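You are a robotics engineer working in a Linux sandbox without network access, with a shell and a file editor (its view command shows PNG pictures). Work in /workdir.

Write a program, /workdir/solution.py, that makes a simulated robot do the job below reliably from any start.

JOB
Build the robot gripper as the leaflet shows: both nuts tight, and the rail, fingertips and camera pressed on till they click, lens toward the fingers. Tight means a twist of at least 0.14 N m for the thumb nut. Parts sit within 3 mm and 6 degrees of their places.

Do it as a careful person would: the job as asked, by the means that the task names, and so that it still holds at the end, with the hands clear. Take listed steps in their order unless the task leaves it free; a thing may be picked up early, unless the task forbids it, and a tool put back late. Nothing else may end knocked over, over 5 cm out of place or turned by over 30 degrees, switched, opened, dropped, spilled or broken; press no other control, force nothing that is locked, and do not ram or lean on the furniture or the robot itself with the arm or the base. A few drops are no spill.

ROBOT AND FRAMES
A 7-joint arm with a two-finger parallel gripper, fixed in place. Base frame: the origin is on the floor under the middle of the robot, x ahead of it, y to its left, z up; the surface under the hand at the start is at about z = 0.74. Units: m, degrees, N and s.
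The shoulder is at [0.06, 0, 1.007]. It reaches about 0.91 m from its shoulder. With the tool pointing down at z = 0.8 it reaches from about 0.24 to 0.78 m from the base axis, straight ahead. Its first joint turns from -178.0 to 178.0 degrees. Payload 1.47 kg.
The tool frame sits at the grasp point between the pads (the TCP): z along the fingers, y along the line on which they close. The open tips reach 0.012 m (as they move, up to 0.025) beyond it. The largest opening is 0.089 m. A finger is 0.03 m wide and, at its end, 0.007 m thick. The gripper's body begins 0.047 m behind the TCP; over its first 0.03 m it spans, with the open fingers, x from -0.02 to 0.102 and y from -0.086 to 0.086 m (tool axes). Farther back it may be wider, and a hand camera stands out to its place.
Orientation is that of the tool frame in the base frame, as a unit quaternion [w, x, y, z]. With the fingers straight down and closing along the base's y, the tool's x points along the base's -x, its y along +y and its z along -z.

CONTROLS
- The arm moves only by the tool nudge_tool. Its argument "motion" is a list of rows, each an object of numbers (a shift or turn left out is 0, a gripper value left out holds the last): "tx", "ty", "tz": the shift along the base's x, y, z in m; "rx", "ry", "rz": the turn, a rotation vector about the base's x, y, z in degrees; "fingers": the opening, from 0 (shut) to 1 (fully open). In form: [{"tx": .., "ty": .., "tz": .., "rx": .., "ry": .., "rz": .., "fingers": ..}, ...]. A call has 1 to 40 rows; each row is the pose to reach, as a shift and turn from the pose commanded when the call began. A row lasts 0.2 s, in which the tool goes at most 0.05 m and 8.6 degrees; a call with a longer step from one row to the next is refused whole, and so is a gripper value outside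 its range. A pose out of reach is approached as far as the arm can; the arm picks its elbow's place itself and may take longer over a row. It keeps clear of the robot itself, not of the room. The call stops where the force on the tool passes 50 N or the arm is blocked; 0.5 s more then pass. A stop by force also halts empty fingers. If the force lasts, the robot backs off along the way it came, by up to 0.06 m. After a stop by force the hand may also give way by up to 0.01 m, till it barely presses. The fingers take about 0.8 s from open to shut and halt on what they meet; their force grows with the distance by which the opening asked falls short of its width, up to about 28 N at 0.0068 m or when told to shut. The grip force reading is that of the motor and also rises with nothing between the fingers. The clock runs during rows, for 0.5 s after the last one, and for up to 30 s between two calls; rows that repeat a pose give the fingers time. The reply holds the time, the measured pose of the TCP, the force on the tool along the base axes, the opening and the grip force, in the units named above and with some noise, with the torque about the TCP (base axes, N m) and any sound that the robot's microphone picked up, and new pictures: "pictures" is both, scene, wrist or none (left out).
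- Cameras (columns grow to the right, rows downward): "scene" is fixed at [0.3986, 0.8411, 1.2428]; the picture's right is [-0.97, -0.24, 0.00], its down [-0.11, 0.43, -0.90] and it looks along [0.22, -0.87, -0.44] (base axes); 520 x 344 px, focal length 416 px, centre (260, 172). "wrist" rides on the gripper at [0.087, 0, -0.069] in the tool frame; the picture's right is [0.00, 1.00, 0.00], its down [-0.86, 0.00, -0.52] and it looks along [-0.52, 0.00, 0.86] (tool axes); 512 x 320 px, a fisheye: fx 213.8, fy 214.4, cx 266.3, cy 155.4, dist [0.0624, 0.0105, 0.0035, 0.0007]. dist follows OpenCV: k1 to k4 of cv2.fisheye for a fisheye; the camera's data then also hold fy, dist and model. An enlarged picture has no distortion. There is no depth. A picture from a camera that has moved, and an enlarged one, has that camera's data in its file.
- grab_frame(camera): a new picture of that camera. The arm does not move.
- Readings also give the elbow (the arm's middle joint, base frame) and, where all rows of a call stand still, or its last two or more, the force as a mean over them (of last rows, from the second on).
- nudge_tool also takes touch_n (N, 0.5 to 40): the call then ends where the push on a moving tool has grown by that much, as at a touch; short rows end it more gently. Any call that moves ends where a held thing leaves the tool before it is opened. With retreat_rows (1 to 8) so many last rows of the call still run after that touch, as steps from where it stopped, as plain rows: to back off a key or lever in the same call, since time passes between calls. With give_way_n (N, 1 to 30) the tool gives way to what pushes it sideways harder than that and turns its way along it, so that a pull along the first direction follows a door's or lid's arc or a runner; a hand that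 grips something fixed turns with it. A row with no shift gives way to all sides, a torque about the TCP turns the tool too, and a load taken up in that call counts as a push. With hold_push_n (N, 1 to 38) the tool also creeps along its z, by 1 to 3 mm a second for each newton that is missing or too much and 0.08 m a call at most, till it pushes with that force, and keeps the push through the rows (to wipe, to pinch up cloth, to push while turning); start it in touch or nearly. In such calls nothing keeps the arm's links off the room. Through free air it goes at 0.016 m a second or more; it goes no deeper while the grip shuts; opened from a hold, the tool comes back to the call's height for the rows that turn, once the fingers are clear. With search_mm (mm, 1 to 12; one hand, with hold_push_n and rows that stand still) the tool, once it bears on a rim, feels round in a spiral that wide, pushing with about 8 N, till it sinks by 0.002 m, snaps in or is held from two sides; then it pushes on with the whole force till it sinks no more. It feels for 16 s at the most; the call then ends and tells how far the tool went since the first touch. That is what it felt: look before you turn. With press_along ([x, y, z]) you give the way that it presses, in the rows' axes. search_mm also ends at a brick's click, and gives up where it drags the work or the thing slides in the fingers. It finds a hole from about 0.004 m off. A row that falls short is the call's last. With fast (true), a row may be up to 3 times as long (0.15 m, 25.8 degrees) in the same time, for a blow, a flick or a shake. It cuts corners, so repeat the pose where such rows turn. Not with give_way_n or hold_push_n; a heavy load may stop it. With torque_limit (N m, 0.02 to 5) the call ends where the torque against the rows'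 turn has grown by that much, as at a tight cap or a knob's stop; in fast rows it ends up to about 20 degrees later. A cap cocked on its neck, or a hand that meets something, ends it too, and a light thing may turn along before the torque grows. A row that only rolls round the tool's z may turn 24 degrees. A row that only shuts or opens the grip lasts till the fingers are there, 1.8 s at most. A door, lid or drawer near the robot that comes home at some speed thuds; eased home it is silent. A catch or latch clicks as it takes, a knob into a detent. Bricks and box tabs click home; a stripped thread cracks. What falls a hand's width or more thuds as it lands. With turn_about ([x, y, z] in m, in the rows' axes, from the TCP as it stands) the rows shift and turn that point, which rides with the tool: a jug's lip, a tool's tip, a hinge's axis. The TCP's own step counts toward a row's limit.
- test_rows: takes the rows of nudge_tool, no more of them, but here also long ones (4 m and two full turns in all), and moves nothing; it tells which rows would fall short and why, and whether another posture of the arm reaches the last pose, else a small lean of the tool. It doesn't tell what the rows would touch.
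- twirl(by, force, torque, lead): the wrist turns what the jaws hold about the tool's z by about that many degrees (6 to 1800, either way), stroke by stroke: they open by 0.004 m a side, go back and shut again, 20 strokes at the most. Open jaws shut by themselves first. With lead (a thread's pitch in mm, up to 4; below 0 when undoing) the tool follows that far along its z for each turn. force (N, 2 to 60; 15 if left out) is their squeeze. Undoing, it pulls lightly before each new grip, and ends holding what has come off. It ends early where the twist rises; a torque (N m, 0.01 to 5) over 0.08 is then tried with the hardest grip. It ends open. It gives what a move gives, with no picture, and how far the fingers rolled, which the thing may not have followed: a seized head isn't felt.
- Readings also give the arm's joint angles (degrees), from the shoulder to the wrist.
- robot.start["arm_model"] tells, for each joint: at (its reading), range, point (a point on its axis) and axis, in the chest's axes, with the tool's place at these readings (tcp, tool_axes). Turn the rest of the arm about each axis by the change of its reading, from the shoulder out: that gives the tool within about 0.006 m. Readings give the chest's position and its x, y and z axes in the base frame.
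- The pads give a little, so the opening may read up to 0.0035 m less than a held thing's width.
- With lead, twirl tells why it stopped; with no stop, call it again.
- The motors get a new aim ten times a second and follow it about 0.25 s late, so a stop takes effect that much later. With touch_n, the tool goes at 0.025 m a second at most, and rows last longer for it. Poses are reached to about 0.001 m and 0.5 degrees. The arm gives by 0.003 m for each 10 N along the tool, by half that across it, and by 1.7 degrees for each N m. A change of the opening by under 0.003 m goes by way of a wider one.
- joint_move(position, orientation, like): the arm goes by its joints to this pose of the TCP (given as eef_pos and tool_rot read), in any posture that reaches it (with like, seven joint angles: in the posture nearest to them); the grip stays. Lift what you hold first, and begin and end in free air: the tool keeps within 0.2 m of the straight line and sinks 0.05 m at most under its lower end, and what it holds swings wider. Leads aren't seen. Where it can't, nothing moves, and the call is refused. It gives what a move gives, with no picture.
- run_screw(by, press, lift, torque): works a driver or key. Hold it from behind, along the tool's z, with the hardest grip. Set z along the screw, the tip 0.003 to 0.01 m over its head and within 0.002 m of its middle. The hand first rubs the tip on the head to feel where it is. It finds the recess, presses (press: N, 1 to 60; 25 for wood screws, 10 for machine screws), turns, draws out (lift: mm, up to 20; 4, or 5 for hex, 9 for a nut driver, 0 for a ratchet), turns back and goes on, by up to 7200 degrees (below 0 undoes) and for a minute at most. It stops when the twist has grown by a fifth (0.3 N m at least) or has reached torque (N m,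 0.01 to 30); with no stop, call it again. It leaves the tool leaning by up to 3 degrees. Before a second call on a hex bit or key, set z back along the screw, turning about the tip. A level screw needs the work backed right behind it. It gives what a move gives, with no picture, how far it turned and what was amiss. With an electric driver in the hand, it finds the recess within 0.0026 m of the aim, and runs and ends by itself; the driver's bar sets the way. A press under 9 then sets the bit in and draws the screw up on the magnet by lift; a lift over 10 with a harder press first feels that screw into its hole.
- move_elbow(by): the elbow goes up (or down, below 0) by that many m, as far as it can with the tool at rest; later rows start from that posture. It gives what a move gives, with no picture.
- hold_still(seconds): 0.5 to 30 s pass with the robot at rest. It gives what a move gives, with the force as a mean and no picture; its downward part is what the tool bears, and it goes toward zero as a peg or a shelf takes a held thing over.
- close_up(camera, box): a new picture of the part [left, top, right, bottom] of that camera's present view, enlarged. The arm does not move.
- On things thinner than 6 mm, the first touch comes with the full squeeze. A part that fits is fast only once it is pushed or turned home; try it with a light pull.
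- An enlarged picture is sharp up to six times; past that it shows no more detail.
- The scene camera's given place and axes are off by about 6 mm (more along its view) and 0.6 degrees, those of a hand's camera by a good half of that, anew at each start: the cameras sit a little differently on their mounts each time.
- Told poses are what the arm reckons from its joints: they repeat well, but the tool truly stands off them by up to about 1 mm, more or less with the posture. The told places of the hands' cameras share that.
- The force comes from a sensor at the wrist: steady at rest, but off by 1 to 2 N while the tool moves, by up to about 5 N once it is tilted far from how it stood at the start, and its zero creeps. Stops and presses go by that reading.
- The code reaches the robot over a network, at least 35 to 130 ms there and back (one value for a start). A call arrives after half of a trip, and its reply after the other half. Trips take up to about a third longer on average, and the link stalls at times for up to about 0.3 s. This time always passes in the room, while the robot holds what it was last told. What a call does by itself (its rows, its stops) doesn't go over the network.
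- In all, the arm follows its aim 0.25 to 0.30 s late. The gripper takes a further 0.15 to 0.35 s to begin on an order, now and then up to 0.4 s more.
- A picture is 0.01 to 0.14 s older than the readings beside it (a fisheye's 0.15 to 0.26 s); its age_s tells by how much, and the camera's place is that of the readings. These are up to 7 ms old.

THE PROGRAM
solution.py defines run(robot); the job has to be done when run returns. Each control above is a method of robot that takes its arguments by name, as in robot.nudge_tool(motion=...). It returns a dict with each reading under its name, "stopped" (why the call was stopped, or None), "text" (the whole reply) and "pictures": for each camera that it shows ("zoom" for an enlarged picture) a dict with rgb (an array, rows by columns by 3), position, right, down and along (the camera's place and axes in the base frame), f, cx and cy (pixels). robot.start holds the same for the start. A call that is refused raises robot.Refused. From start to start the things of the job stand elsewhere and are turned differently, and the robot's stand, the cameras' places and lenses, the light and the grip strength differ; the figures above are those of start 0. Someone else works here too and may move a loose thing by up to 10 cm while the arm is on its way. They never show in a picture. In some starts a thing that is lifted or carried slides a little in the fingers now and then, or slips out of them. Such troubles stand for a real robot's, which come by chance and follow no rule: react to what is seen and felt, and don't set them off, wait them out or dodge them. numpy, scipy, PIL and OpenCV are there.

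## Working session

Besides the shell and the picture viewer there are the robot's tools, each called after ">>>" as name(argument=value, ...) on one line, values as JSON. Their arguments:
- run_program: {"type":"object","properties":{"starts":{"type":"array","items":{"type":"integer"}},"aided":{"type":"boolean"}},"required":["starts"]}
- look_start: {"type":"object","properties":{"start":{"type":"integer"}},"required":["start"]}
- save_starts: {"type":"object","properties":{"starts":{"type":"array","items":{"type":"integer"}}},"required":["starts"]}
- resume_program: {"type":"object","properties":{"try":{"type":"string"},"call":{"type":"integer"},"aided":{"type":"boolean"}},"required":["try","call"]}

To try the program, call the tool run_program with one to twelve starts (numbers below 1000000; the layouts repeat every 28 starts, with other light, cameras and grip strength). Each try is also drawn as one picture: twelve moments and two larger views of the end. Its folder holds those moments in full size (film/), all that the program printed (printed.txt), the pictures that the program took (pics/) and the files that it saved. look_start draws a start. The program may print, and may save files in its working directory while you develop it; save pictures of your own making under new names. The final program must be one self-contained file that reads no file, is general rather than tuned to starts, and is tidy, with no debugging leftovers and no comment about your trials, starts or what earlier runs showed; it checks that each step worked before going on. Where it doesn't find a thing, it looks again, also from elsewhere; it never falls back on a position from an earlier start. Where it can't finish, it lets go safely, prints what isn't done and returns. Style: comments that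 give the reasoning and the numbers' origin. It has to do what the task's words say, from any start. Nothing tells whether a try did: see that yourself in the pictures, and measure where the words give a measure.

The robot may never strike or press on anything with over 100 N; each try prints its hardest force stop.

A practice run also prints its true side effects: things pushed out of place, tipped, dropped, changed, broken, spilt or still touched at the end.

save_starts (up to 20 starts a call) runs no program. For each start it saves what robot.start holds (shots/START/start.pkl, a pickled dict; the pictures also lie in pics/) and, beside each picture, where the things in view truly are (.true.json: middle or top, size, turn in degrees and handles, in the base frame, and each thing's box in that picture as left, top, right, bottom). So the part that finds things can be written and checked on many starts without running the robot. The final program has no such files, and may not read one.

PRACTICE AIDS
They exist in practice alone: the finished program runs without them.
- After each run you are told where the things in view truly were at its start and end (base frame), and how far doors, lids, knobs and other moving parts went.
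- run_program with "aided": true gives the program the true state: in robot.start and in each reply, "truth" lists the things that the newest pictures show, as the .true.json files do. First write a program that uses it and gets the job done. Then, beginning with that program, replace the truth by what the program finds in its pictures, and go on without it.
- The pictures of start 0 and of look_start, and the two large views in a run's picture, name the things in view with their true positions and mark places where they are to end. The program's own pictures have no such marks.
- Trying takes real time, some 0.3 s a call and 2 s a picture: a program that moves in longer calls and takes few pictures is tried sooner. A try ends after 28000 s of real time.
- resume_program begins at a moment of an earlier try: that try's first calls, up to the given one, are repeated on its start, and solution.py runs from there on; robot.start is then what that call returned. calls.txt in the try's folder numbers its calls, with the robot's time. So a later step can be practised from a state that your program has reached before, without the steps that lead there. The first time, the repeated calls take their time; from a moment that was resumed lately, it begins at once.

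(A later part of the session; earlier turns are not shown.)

```bash
cd /workdir && wc -l src/*.py && ls runs | tail -30
```

```text
   202 src/a_geom.py
   158 src/b_parts.py
   181 src/c_view.py
    77 src/d_hand.py
   187 src/e_arm.py
    67 src/f_table.py
   200 src/g_find.py
   128 src/g_tumbled.py
   130 src/h_room.py
   174 src/i_grasp.py
   309 src/j_scene.py
   185 src/k_plan.py
    60 src/l_steps.py
   123 src/m_work.py
   144 src/n_work.py
   277 src/o_build.py
  2602 total
014_start2
015_start0
015_start8
016_start0
016_start11
016_start2
016_start26
016_start6
016_start8
017_start29
017_start32
017_start33
017_start35
017_start39
017_start48
017_start51
017_start52
018_start14
018_start15
018_start16
018_start17
018_start18
018_start19
018_start20
018_start21
018_start22
018_start23
018_start24
018_start25
019_start18
```

```bash
cd /workdir && cat src/e_arm.py && cat src/j_scene.py
```

```text
# ---------------------------------------------------------------------------
# The arm: reach, paths, and the calls that move it
# ---------------------------------------------------------------------------

SHOULDER = np.array([0.06, 0.0, 1.007])
DOWN = np.diag([1.0, -1.0, -1.0])
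# From the arm model: the wrist's bend lies 0.247 m behind the TCP and 0.076 m
# aside, the forearm is 0.351 m long, and with the upper arm it spans 0.649 m.
HAND_LENGTH, WRIST_OFFSET, FOREARM, ARM_SPAN = 0.247, 0.076, 0.351, 0.649


def wrist_of(tools):
    """Where the wrist's bend stands for these tool poses, with its offset turned to the shoulder."""
    axis = tools[..., :3, 2]
    back = tools[..., :3, 3] - HAND_LENGTH * axis
    home = SHOULDER - back
    return back + WRIST_OFFSET * unit(home - (home * axis).sum(-1, keepdims=True) * axis)


def spare_reach(tools):
    """By how much the arm could stretch further; below zero the pose is out of reach."""
    return ARM_SPAN - np.linalg.norm(wrist_of(tools) - SHOULDER, axis=-1)


def polar(tools):
    """Tool poses as bearing, radius, height, lean outward, lean sideways and roll.

    The bearing is about the first joint's angle and the roll about the last one's, negated,
    so a straight line in these numbers keeps both joints within their range.
    """
    x, y, z = np.moveaxis(tools[..., :3, 3] - SHOULDER * (1, 1, 0), -1, 0)
    bearing = np.arctan2(y, x)
    local = Rotation.from_rotvec(-bearing[..., None] * UP).as_matrix() @ tools[..., :3, :3]
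    axis = local[..., 2]
    lean = unit(axis[..., :2]) * np.arccos(np.clip(-axis[..., 2:], -1, 1))
    level = Rotation.from_rotvec(np.stack([-lean[..., 1], lean[..., 0], 0 * x], -1)).as_matrix() @ local
    roll = np.arctan2(level[..., 1, 0], level[..., 0, 0])
    return np.stack([np.degrees(bearing), np.hypot(x, y), z,
                     *np.moveaxis(np.degrees(lean), -1, 0), np.degrees(roll)], -1)


def from_polar(numbers):
    bearing, radius, height, outward, sideways, roll = numbers
    lean = Rotation.from_rotvec([sideways, -outward, 0], degrees=True).as_matrix()
    spin = turn('z', bearing)
    return pose(spin @ lean @ turn('z', roll) @ DOWN, spin @ (radius, 0, height) + SHOULDER * (1, 1, 0))


def between(A, B, share):
    step = np.r_[B[:3, 3] - A[:3, 3], rotvec(B[:3, :3] @ A[:3, :3].T)]
    return twisted(A, step * share, A[:3, 3])


def paced(path, pace):
    """Poses along a path, one for each row, with a soft start and stop; pace 1 is 0.047 m or 8 degrees a row."""
    lengths = [max(np.linalg.norm(B[:3, 3] - A[:3, 3]) / 0.047, angle_between(A, B) / 8.0, 1e-6)
               for A, B in zip(path, path[1:])]
    marks = np.r_[0, np.cumsum(lengths)]
    for count in itertools.count(1):
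        k = np.arange(count)
        steps = np.minimum(pace, np.minimum(0.35 * (k + 1), 0.1 + 0.35 * k[::-1]))
        if steps.sum() >= marks[-1]:
            break
    places = np.interp(np.cumsum(steps) / steps.sum() * marks[-1], marks, np.arange(len(path)))
    legs = np.minimum(places.astype(int), len(path) - 2)
    return [between(path[k], path[k + 1], at - k) for k, at in zip(legs, places)]


def fisheye_pixels(picture, local):
    """Pixels of the hand camera's full picture for points in its own frame."""
    aside = np.linalg.norm(local[..., :2], axis=-1, keepdims=True) + 1e-9
    angle = np.arctan2(aside, local[..., 2:])
    bent = angle * (1 + sum(k * angle ** (2 * n + 2) for n, k in enumerate(picture['dist'])))
    return local[..., :2] / aside * bent * (picture['f'], picture['fy']) + (picture['cx'], picture['cy'])


class Trouble(Exception):
    """Something did not go as planned; the text says what."""


class Surprise(Trouble):
    """A part has slipped, or is not where it was thought to be."""


class Arm:
    """The robot's controls, in terms of tool poses."""

    def __init__(self, robot):
        self.robot, self.lens = robot, robot.start['pictures']['wrist']
        self.mount, self.sounds = NOMINAL_MOUNT, []
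        self.note(robot.start)

    def note(self, reply, aim=None):
        w, x, y, z = reply['tool_rot']
        self.reply, self.gap = reply, reply['finger_gap']
        self.tool = pose(Rotation.from_quat([x, y, z, w]).as_matrix(), reply['eef_pos'])
        self.hear(reply)
        # Rows count from the commanded place, which the joints' steps miss by up to 0.7 mm. It isn't told,
        # so it is reckoned along, and taken from the reading after anything but a plain move.
        self.aim = self.tool[:3, 3].copy()
        if aim is not None and not reply['stopped'] and math.dist(aim, self.aim) < 1.5 * MM:
            self.aim += 0.75 * (aim - self.aim)
        return reply

    def hear(self, reply):
        """A catch snaps as it takes, and pops as it lets go."""
        self.sounds += re.findall('snap|pop', str(reply.get('heard')))

    def call(self, control, aim=None, **arguments):
        try:
            return self.note(getattr(self.robot, control)(**arguments), aim)
        except self.robot.Refused as refusal:
            raise Trouble(f'{control} was refused ({refusal})') from refusal

    def aimed(self):
        return pose(self.tool[:3, :3], self.aim)

    def numbers(self):
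        """The present pose in polar numbers, with the roll unwrapped to suit the last joint."""
        numbers = polar(self.tool)
        numbers[5] -= 360 * round((numbers[5] + self.reply['joint angles'][6]) / 360)
        return numbers

    def nudge(self, poses, gap=None, **options):
        rows = []
        for T in poses:
            values = np.r_[T[:3, 3] - self.aim, np.degrees(rotvec(T[:3, :3] @ self.tool[:3, :3].T))]
            rows.append(dict(zip(('tx', 'ty', 'tz', 'rx', 'ry', 'rz'), map(float, values))))
            if gap is not None:
                rows[-1]['fingers'] = float(np.clip(gap / FULL_GAP, 0, 1))
        return self.call('nudge_tool', poses[-1][:3, 3], motion=rows, **options)

    def follow(self, path, gap=None, pace=1.0, **options):
        """Go along a path from the present pose. True if nothing stopped the arm."""
        poses = paced([self.aimed(), *path], pace)
        for k in range(0, len(poses), 40):
            if self.nudge(poses[k:k + 40], gap, **options)['stopped'] or any('out of reach' in key for key in self.reply):
                break
        return not self.reply['stopped']

    def creep(self, path, touch, step=3.0):
        """Go along a path in rows of step (mm) till the push grows by touch (N). True if it did.

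        A stop takes 0.25 s and the arm gives 0.3 mm a newton, so the push overshoots by 4 N for each mm of step.
        """
        return not self.follow(path, pace=step / 47, touch_n=touch)

    def grip(self, gap):
        self.nudge([self.aimed()], gap)

    def feel(self, push, reach):
        """Bear down and feel round in a spiral of this reach (mm) for the way in, then push on (N)."""
        self.nudge([self.aimed()] * 3, hold_push_n=push, press_along=[0, 0, -1], search_mm=reach)

    def raise_elbow(self):
        """Clearances are reckoned with the elbow up, from where it drifts as the third joint shows."""
        if abs(self.reply['joint angles'][2]) > 25:
            self.call('move_elbow', by=0.2)

    def wound(self):
        """Whether the wrist has turned over, as it may when the hand passes through line with the forearm."""
        return abs(self.reply['joint angles'][4]) > 100

    def swing_to(self, bearing):
        """Go by the joints to an upright pose high over the table, with the wrist and the elbow as usual."""
        tool = from_polar((bearing, 0.4, 1.06, 0, 0, 0))
        x, y, z, w = Rotation.from_matrix(tool[:3, :3]).as_quat().tolist()
        self.call('joint_move', position=tool[:3, 3].tolist(), orientation=[w, x, y, z],
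                  like=[float(bearing), -15, 0, 115, 0, 80, 0])

    def look(self, points, least=86):
        """An enlarged picture that holds these points. 86 px is the box that is enlarged six times."""
        pixels = fisheye_pixels(self.lens, apply(inverse(self.tool @ self.mount), points))
        height, width = self.lens['rgb'].shape[:2]
        low, high = np.clip([pixels.min(0), pixels.max(0)], 0, (width, height))
        half = min(max(least, *(high - low)), height) / 2
        x, y = np.clip((low + high) / 2, half, (width - half, height - half))
        return self.zoom([x - half, y - half, x + half, y + half])

    def zoom(self, box):
        reply = self.robot.close_up(camera='wrist', box=[int(round(v)) for v in box])
        self.hear(reply)
        view = View(reply['pictures']['zoom'], self.tool[:3, 3], self.mount)
        self.tool = view.tool
        return view


# ---------------------------------------------------------------------------
# What is where on the table
# ---------------------------------------------------------------------------

KIT = {FOOT: 1, RACK: 1, RAIL: 1, HOUSING: 1, FINGER: 2, LINK: 2, CRANK: 1, POST: 1, SERVO: 1, SLIDER: 2,
       CAMERA: 1, FINGERTIP: 2, NUT: 2}
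# Large things are sought first, so that small ones of a like colour aren't sought within them.
# Kinds of one tier compete for what they both resemble.
TIERS = ((FOOT, RACK), (RAIL, HOUSING, FINGER, LINK, CRANK, POST, SERVO), (SLIDER, CAMERA, FINGERTIP, NUT))
# True parts score about 0.75 to 0.95, and things that only resemble them about 0.5.
SURE = 0.62
# From close by, 0.75 to 1 of a part's edges are borne out, and about 0.3 where it is not.
SEEN = 0.58
# When all poses are tried, a wrong one may reach 0.65.
FALLEN = 0.72
# How far a loose part may be off its known pose (mm, degrees): flat on a surface, propped upright, or tilted.
LEVEL, PROPPED, TILTED = (4, 4, 0.02, 0.02, 0.02, 5), (3, 3, 0.02, 2, 2, 3), (2, 2, 1.5, 3, 3, 4)


class Thing:
    def __init__(self, kind, T, doubt=LEVEL):
        self.kind, self.pose, self.doubt = kind, T, doubt
        # A stray part was lost and found again, and may lie any way round. A staged one was set down by plan.
        self.built = self.strayed = self.staged = False
        # While it is held: its pose in the tool frame and the fingers' gap.
        self.hold = self.width = None

    @property
    def middle(self):
        return apply(self.pose, self.kind.centre)

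    @property
    def corners(self):
        return apply(self.pose, self.kind.corners)


class Scene:
    """The things on the table, and the looking that keeps their places true."""

    def __init__(self, arm, pictures):
        self.arm, self.table = arm, Table(pictures)
        self.things, self.held, self.green, self.calibrated = [], None, None, False
        # Things that are missing, in their last known poses.
        self.lost = []
        # Places that seemed bare but would not take a part, and for each kind the grasps that have failed.
        self.blocked, self.failed = [], collections.defaultdict(list)
        self.cells = np.array(list(itertools.product(np.arange(0, 1.05, 0.02), np.arange(-1, 1, 0.02), [TABLE_Z])))

    def of(self, kind):
        return [thing for thing in self.things if thing.kind is kind]

    def shapes(self, *without):
        if self.held:
            self.held.pose = self.arm.tool @ self.held.hold
        return [(thing.kind, thing.pose) for thing in self.things if thing not in without]

    def relief(self, *without):
        """What the hand must keep clear of. Till a lost thing has been sought, that includes its last place."""
        return Relief(self.shapes(self.held, *without) + [(thing.kind, thing.pose) for thing in self.lost], self.table)

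    def missing(self):
        return [kind for kind, count in KIT.items() if len(self.of(kind)) < count]

    def loose(self, kind=None):
        return [thing for thing in (self.of(kind) if kind else self.things)
                if thing.kind.grips and not thing.built and thing is not self.held]

    def around(self, *things):
        """All that may hide these things from the hand camera."""
        return [(hand_shadow(self.arm.gap), self.arm.tool), *self.shapes(*things)]

    def poised(self, point, gap, yaws):
        """The easiest pose of the hand, at one of these yaws, that has its fingertips at a point; or None."""
        outward = heading(point - SHOULDER)
        tools = np.array([pose(turn('z', outward) @ turn('y', -lean) @ turn('z', yaw - outward) @ DOWN, point)
                          for lean in (0, 12, 24) for yaw in yaws]) @ at(z=-tip_reach(gap) / MM)
        costs = strain(tools) + np.where(self.relief().spare(tools, gap, gap) > 0.004, 0, np.inf)
        return tools[costs.argmin()] if costs.min() < np.inf else None

    def go(self, start, goal, gap):
        """Follow a route from these polar numbers. True if the hand got there."""
        arm, held = self.arm, self.held
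        load = apply(held.hold, held.kind.points[::4]) if held else np.zeros((0, 3))
        free = arm.follow(self.relief().route(start, goal, max(arm.gap, gap or 0), load), gap, 0.8 if held else 1.0)
        self.check_hold()
        if not free:
            raise Trouble(f'the arm was {arm.reply["stopped"]}')
        return math.dist(arm.tool[:3, 3], goal[:3, 3]) < 0.004 and angle_between(arm.tool, goal) < 2

    def travel(self, goal, gap=None):
        """Go to a pose in free air, round and over the things. The gap is set on the way."""
        arm = self.arm
        for attempt in range(3):
            if attempt + arm.wound() > 1:
                self.unwind()
            arm.raise_elbow()
            if self.go(arm.numbers(), goal, gap) and (attempt or not arm.wound()):
                return
        raise Trouble('the arm fell short of its goal')

    def unwind(self):
        """Give the arm its usual posture. On the way up the hand leans outward, which eases the sixth joint."""
        start = polar(self.arm.tool)
        self.go(start, from_polar((start[0], min(start[1], 0.45), 1.06, 30, 0, start[5])), None)
        # A move by the joints may sink by 50 mm, and the work stands 170 mm high.
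        if self.arm.tool[2, 3] > TABLE_Z + 0.27:
            self.arm.swing_to(np.clip(start[0], -45, 45))
            self.check_hold()

    def go_round(self, corners, top, aside, heights):
        """Pictures of some points from four sides.

        The fingertips stand at one of the heights (mm) over top, and aside (mm) toward the camera.
        """
        middle = np.r_[(corners.min(0) + corners.max(0))[:2] / 2, top]
        for yaw in sum(heading(foot.pose[:3, 0]) for foot in self.of(FOOT)) + np.array([90, 0, 180, -90]):
            for height in heights:
                tool = self.poised(middle + turn('z', yaw) @ (aside, 0, height) * MM, FULL_GAP, yaw + np.array([-20, 0, 20]))
                if tool is not None:
                    self.travel(tool, FULL_GAP)
                    yield self.arm.look(corners, 160)
                    break

    def check_hold(self):
        """Make sure that a held part is still there. The pads give by up to 3.5 mm."""
        arm, held = self.arm, self.held
        if held and (arm.gap < held.width - 0.0045 or 'left the tool' in str(arm.reply['stopped'])):
            held.pose = arm.tool @ held.hold
            self.lose(held)
            raise Surprise(f'the {held.kind.name} left the fingers')

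    def locate(self, thing):
        """Measure a loose thing's pose from where the hand hovers. If it isn't there, it counts as lost."""
        kind = thing.kind
        view = self.arm.look(thing.corners, 130)
        longest = np.argmax((kind.high - kind.low) * np.linalg.norm(thing.pose[:2, :3], axis=0))
        frame = pose(turn('z', heading(thing.pose[:3, longest])), thing.middle)
        doubt = (*thing.doubt[:5], 0.02 if kind is NUT and abs(thing.pose[2, 2]) > 0.99 else thing.doubt[5])
        starts = [thing.pose, *(kind.flipped(thing.pose) if thing.strayed else ())]
        fits = [wide_fit([view], [(kind, T)], frame, doubt, self.around(thing)) for T in starts]
        # A part that is the other way round has to explain clearly more edges.
        best = np.argmax([result.evidence + 4 * (k == 0) for k, result in enumerate(fits)])
        if fits[best].share < SEEN:
            self.lose(thing)
            raise Surprise(f'the {kind.name} is not where it was')
        thing.pose = fits[best].motion @ starts[best]

    def lose(self, thing):
        self.things.remove(thing)
        self.lost.append(thing)
        if thing is self.held:
            self.held = None

    def scan(self, view):
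        return Scan(view, self.green, self.arm.gap)

    def floor(self, point):
        """The height at which a loose part would lie here: on the table, the foot or the rack."""
        for thing in self.of(FOOT) + self.of(RACK):
            plate = thing.kind.prisms[0]
            if plate.contains(apply(inverse(thing.pose), [[*point[:2], thing.pose[2, 3] + 5 * MM]]))[0]:
                return thing.pose[2, 3] + plate.high
        return TABLE_Z if self.table.inside(point) > 0.025 else None

    def candidates(self, scans, kind, any_way):
        """Things of this kind that the scans may show, each with its merit."""
        rests = kind.rests if any_way and kind not in (FOOT, RACK) else [kind.usual]
        if kind is POST and self.of(RACK):
            # The post stands nowhere but in its slot, where the rack hides its lower end.
            slots = [self.of(RACK)[0].pose @ end @ POST_IN_RACK @ way for end in FOOT.twins for way in FOOT.twins]
            poses = [settled([s.view for s in scans], POST, T, self.shapes(), 5, (6, 4, 3, 2, 1.5))[0] for T in slots]
            found = [(merit(scans, POST, T, self.shapes()), Thing(POST, T, PROPPED)) for T in poses]
            if max(score for score, _ in found) > SURE:
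                return found
            return [(score, Thing(POST, T)) for score, T in sightings(scans, POST, rests, self.shapes(), self.floor)
                    if T[2, 2] < 0.9 or T[2, 3] < TABLE_Z + 0.008]
        return [(score, Thing(kind, T)) for score, T in sightings(scans, kind, rests, self.shapes(), self.floor)]

    def detect(self, scans, any_way):
        """Add and return those of the missing things that the scans show: laid out as usual, or lying in any way."""
        known = len(self.things)
        for tier in TIERS:
            found = [f for kind in tier if kind in self.missing() for f in self.candidates(scans, kind, any_way)]
            for score, new in sorted(found, key=lambda f: -f[0]):
                free = all(np.linalg.norm(new.middle - thing.middle) > 0.014 for thing in self.things)
                if score > SURE and free and new.kind in self.missing():
                    new.strayed = any_way
                    self.things.append(new)
        return self.things[known:]

    def overview(self, interest):
        """Take a picture from high up, from where it shows most of the cells of interest; they count less after it."""
        arm, here = self.arm, self.arm.numbers()
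        middle = np.array([arm.lens['cx'], 105])
        best = []
        # Leaning by 18 degrees, the upper part of the camera's picture looks straight down from 0.3 m.
        stands = ((0.3, 18), (0.42, 18), (0.55, 18), (0.67, 20), (0.7, 28))
        for bearing, (radius, lean) in itertools.product(range(-84, 85, 6), stands):
            tool = from_polar((bearing, radius, 0.978, lean, 0, 0))
            if self.table.inside(apply(tool, [[0, 0, 0], [0.108, 0, -0.06]]), walls_only=True).min() > 0.11:
                pixels = fisheye_pixels(arm.lens, apply(inverse(tool @ arm.mount), self.cells))
                shown = np.clip((92 - np.abs(pixels - middle + (0, 8)).max(1)) / 20, 0, 1)
                way = abs(bearing - here[0]) / 60 + abs(radius - here[1])
                best.append((interest @ shown / (1 + 0.35 * way), tool, shown))
        _, tool, shown = max(best, key=lambda b: b[0])
        interest *= 1 - 0.9 * shown
        self.travel(tool, None if self.held else FULL_GAP)
        if not self.calibrated:
            x = arm.lens['cx']
            mount, share = mount_from_fingers([arm.zoom([x + a, 165, x + a + 120, 285]) for a in (-140, 20)], arm.gap)
            if share > 0.8:
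                arm.mount, self.calibrated = mount, True
        return arm.zoom([*(middle - 105), *(middle + 105)])

    def open_cells(self):
        """The cells where a part could lie within the arm's reach."""
        radius = np.linalg.norm((self.cells - SHOULDER)[:, :2], axis=1)
        free = (self.table.inside(self.cells) > 0.03) & (radius > 0.22) & (radius < 0.9)
        for leaflet in self.of(LEAFLET):
            x, y, _ = apply(inverse(leaflet.pose), self.cells).T
            free &= (np.abs(x) > 0.21) | (y < 0)
        return free

    def survey(self):
        """Find all the things, looking on from other places while any is missing."""
        # Parts are seldom laid out at the very edge, so that is looked at last.
        interest = np.clip(self.table.inside(self.cells) / 0.15, 0.2, 1) ** 2
        views = []
        for _ in range(24):
            wanted = interest * self.open_cells()
            views.append(self.overview(wanted))
            interest = np.where(self.open_cells(), wanted, interest)
            if wanted.sum() < 0.3 * self.open_cells().sum() and self.calibrated:
                self.green = green_of(views)
                for view in views:
                    view.place(self.arm.mount)
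                scans = [self.scan(view) for view in views]
                self.table.widen(table_points(scans))
                self.things = [Thing(LEAFLET, T) for T in leaflet_places(scans)]
                self.detect(scans, any_way=False)
                if len(views) > 14:
                    self.detect(scans, any_way=True)
                if not self.missing() and (self.of(LEAFLET) or len(views) > 14):
                    return

    def examine(self, thing, reach):
        """Seek a part from four sides, in any pose and within reach (m) of where it should be.

        Returns the share of its edges that the pictures bear out, or None if the hand can't get round it.
        """
        kind, middle = thing.kind, thing.middle
        top = max(other.corners[:, 2].max() for other in [thing, *self.things]
                  if math.dist(other.middle[:2], middle[:2]) < 0.15 and other.kind is not LEAFLET)
        spot, spread = np.r_[middle[:2], (TABLE_Z + top) / 2], np.array([reach, reach, (top - TABLE_Z) / 2 + 0.01])
        corners = spot + np.array(list(itertools.product(SIDES, SIDES, SIDES))) * spread * (0.75, 0.75, 0.5)
        scans = [self.scan(view) for view in self.go_round(np.vstack([corners, thing.corners]), top, 35, (75, 120))]
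        if len(scans) < 2:
            return None
        result = fallen_pose(scans, kind, self.shapes(thing), [thing.pose], spot, spread)
        if result.share > FALLEN:
            thing.pose, thing.doubt, thing.strayed, thing.staged = result.motion, TILTED, False, False
            self.lay_flat(thing)
        return result.share

    def lay_flat(self, thing):
        """A part that is all but in one of its rests is truly so."""
        kind, level = thing.kind, self.floor(thing.middle) or TABLE_Z
        up = max(((rest @ twin)[2, :3] for rest in kind.rests for twin in kind.twins), key=lambda v: v @ thing.pose[2, :3])
        rot = Rotation.align_vectors([UP], [thing.pose[:3, :3] @ up])[0].as_matrix() @ thing.pose[:3, :3]
        flat = shifted(kind.resting(rot), np.r_[thing.middle[:2], level])
        if np.abs(apply(flat, kind.corners) - thing.corners).max() < 0.004:
            thing.pose, thing.doubt = flat, LEVEL

    def search(self):
        """Look for the missing things, first where they were last and then ever further away."""
        hints = np.array([thing.middle for thing in self.lost] or [self.arm.tool[:3, 3]])
        distance = np.linalg.norm(self.cells[:, None, :2] - hints[:, :2], axis=2).min(1)
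        interest = self.open_cells() * (np.exp(-(distance / 0.09) ** 2) + 0.03 / (1 + (distance / 0.2) ** 2))
        scans = []
        while self.missing() and len(scans) < 12:
            scans.append(self.scan(self.overview(interest)))
            self.review(scans[-1])
            for thing in self.detect(scans[-3:], any_way=True):
                # From above, a part that leans on another can pass for one that lies flat.
                if thing.kind.grips and not self.held and (self.examine(thing, 0.04) or 1) < SEEN:
                    self.things.remove(thing)
            if len(scans) in (2, 6, 12) and not self.held:
                self.seek_fallen(scans[-6:], self.open_cells() & (distance < 0.05 * len(scans)))
        self.lost = [thing for thing in self.lost if thing.kind in self.missing()]

    def seek_fallen(self, scans, near):
        """Seek the parts that don't lie flat: first under where they were lost, later where the scans hint at them."""
        for kind, T in [(thing.kind, thing.pose) for thing in self.lost if thing.kind.grips]:
            if kind in self.missing():
                if len(scans) > 2:
                    clues = [Clues(scan, kind, self.shapes()) for scan in scans]
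                    T = likely_poses(clues, kind, self.cells[near] + 0.02 * UP, 0.015)[0]
                thing = Thing(kind, T)
                if (self.examine(thing, 0.11) or 0) > FALLEN:
                    self.things.append(thing)

    def review(self, scan):
        """Strike out loose things where the scan shows bare table in their place."""
        for thing in self.loose():
            _, bare, whole = scan.fill(thing.kind, thing.pose)[0]
            if bare > 0.3 * whole and scan.shows(thing.kind, thing.pose) > 0.7:
                self.lose(thing)
```

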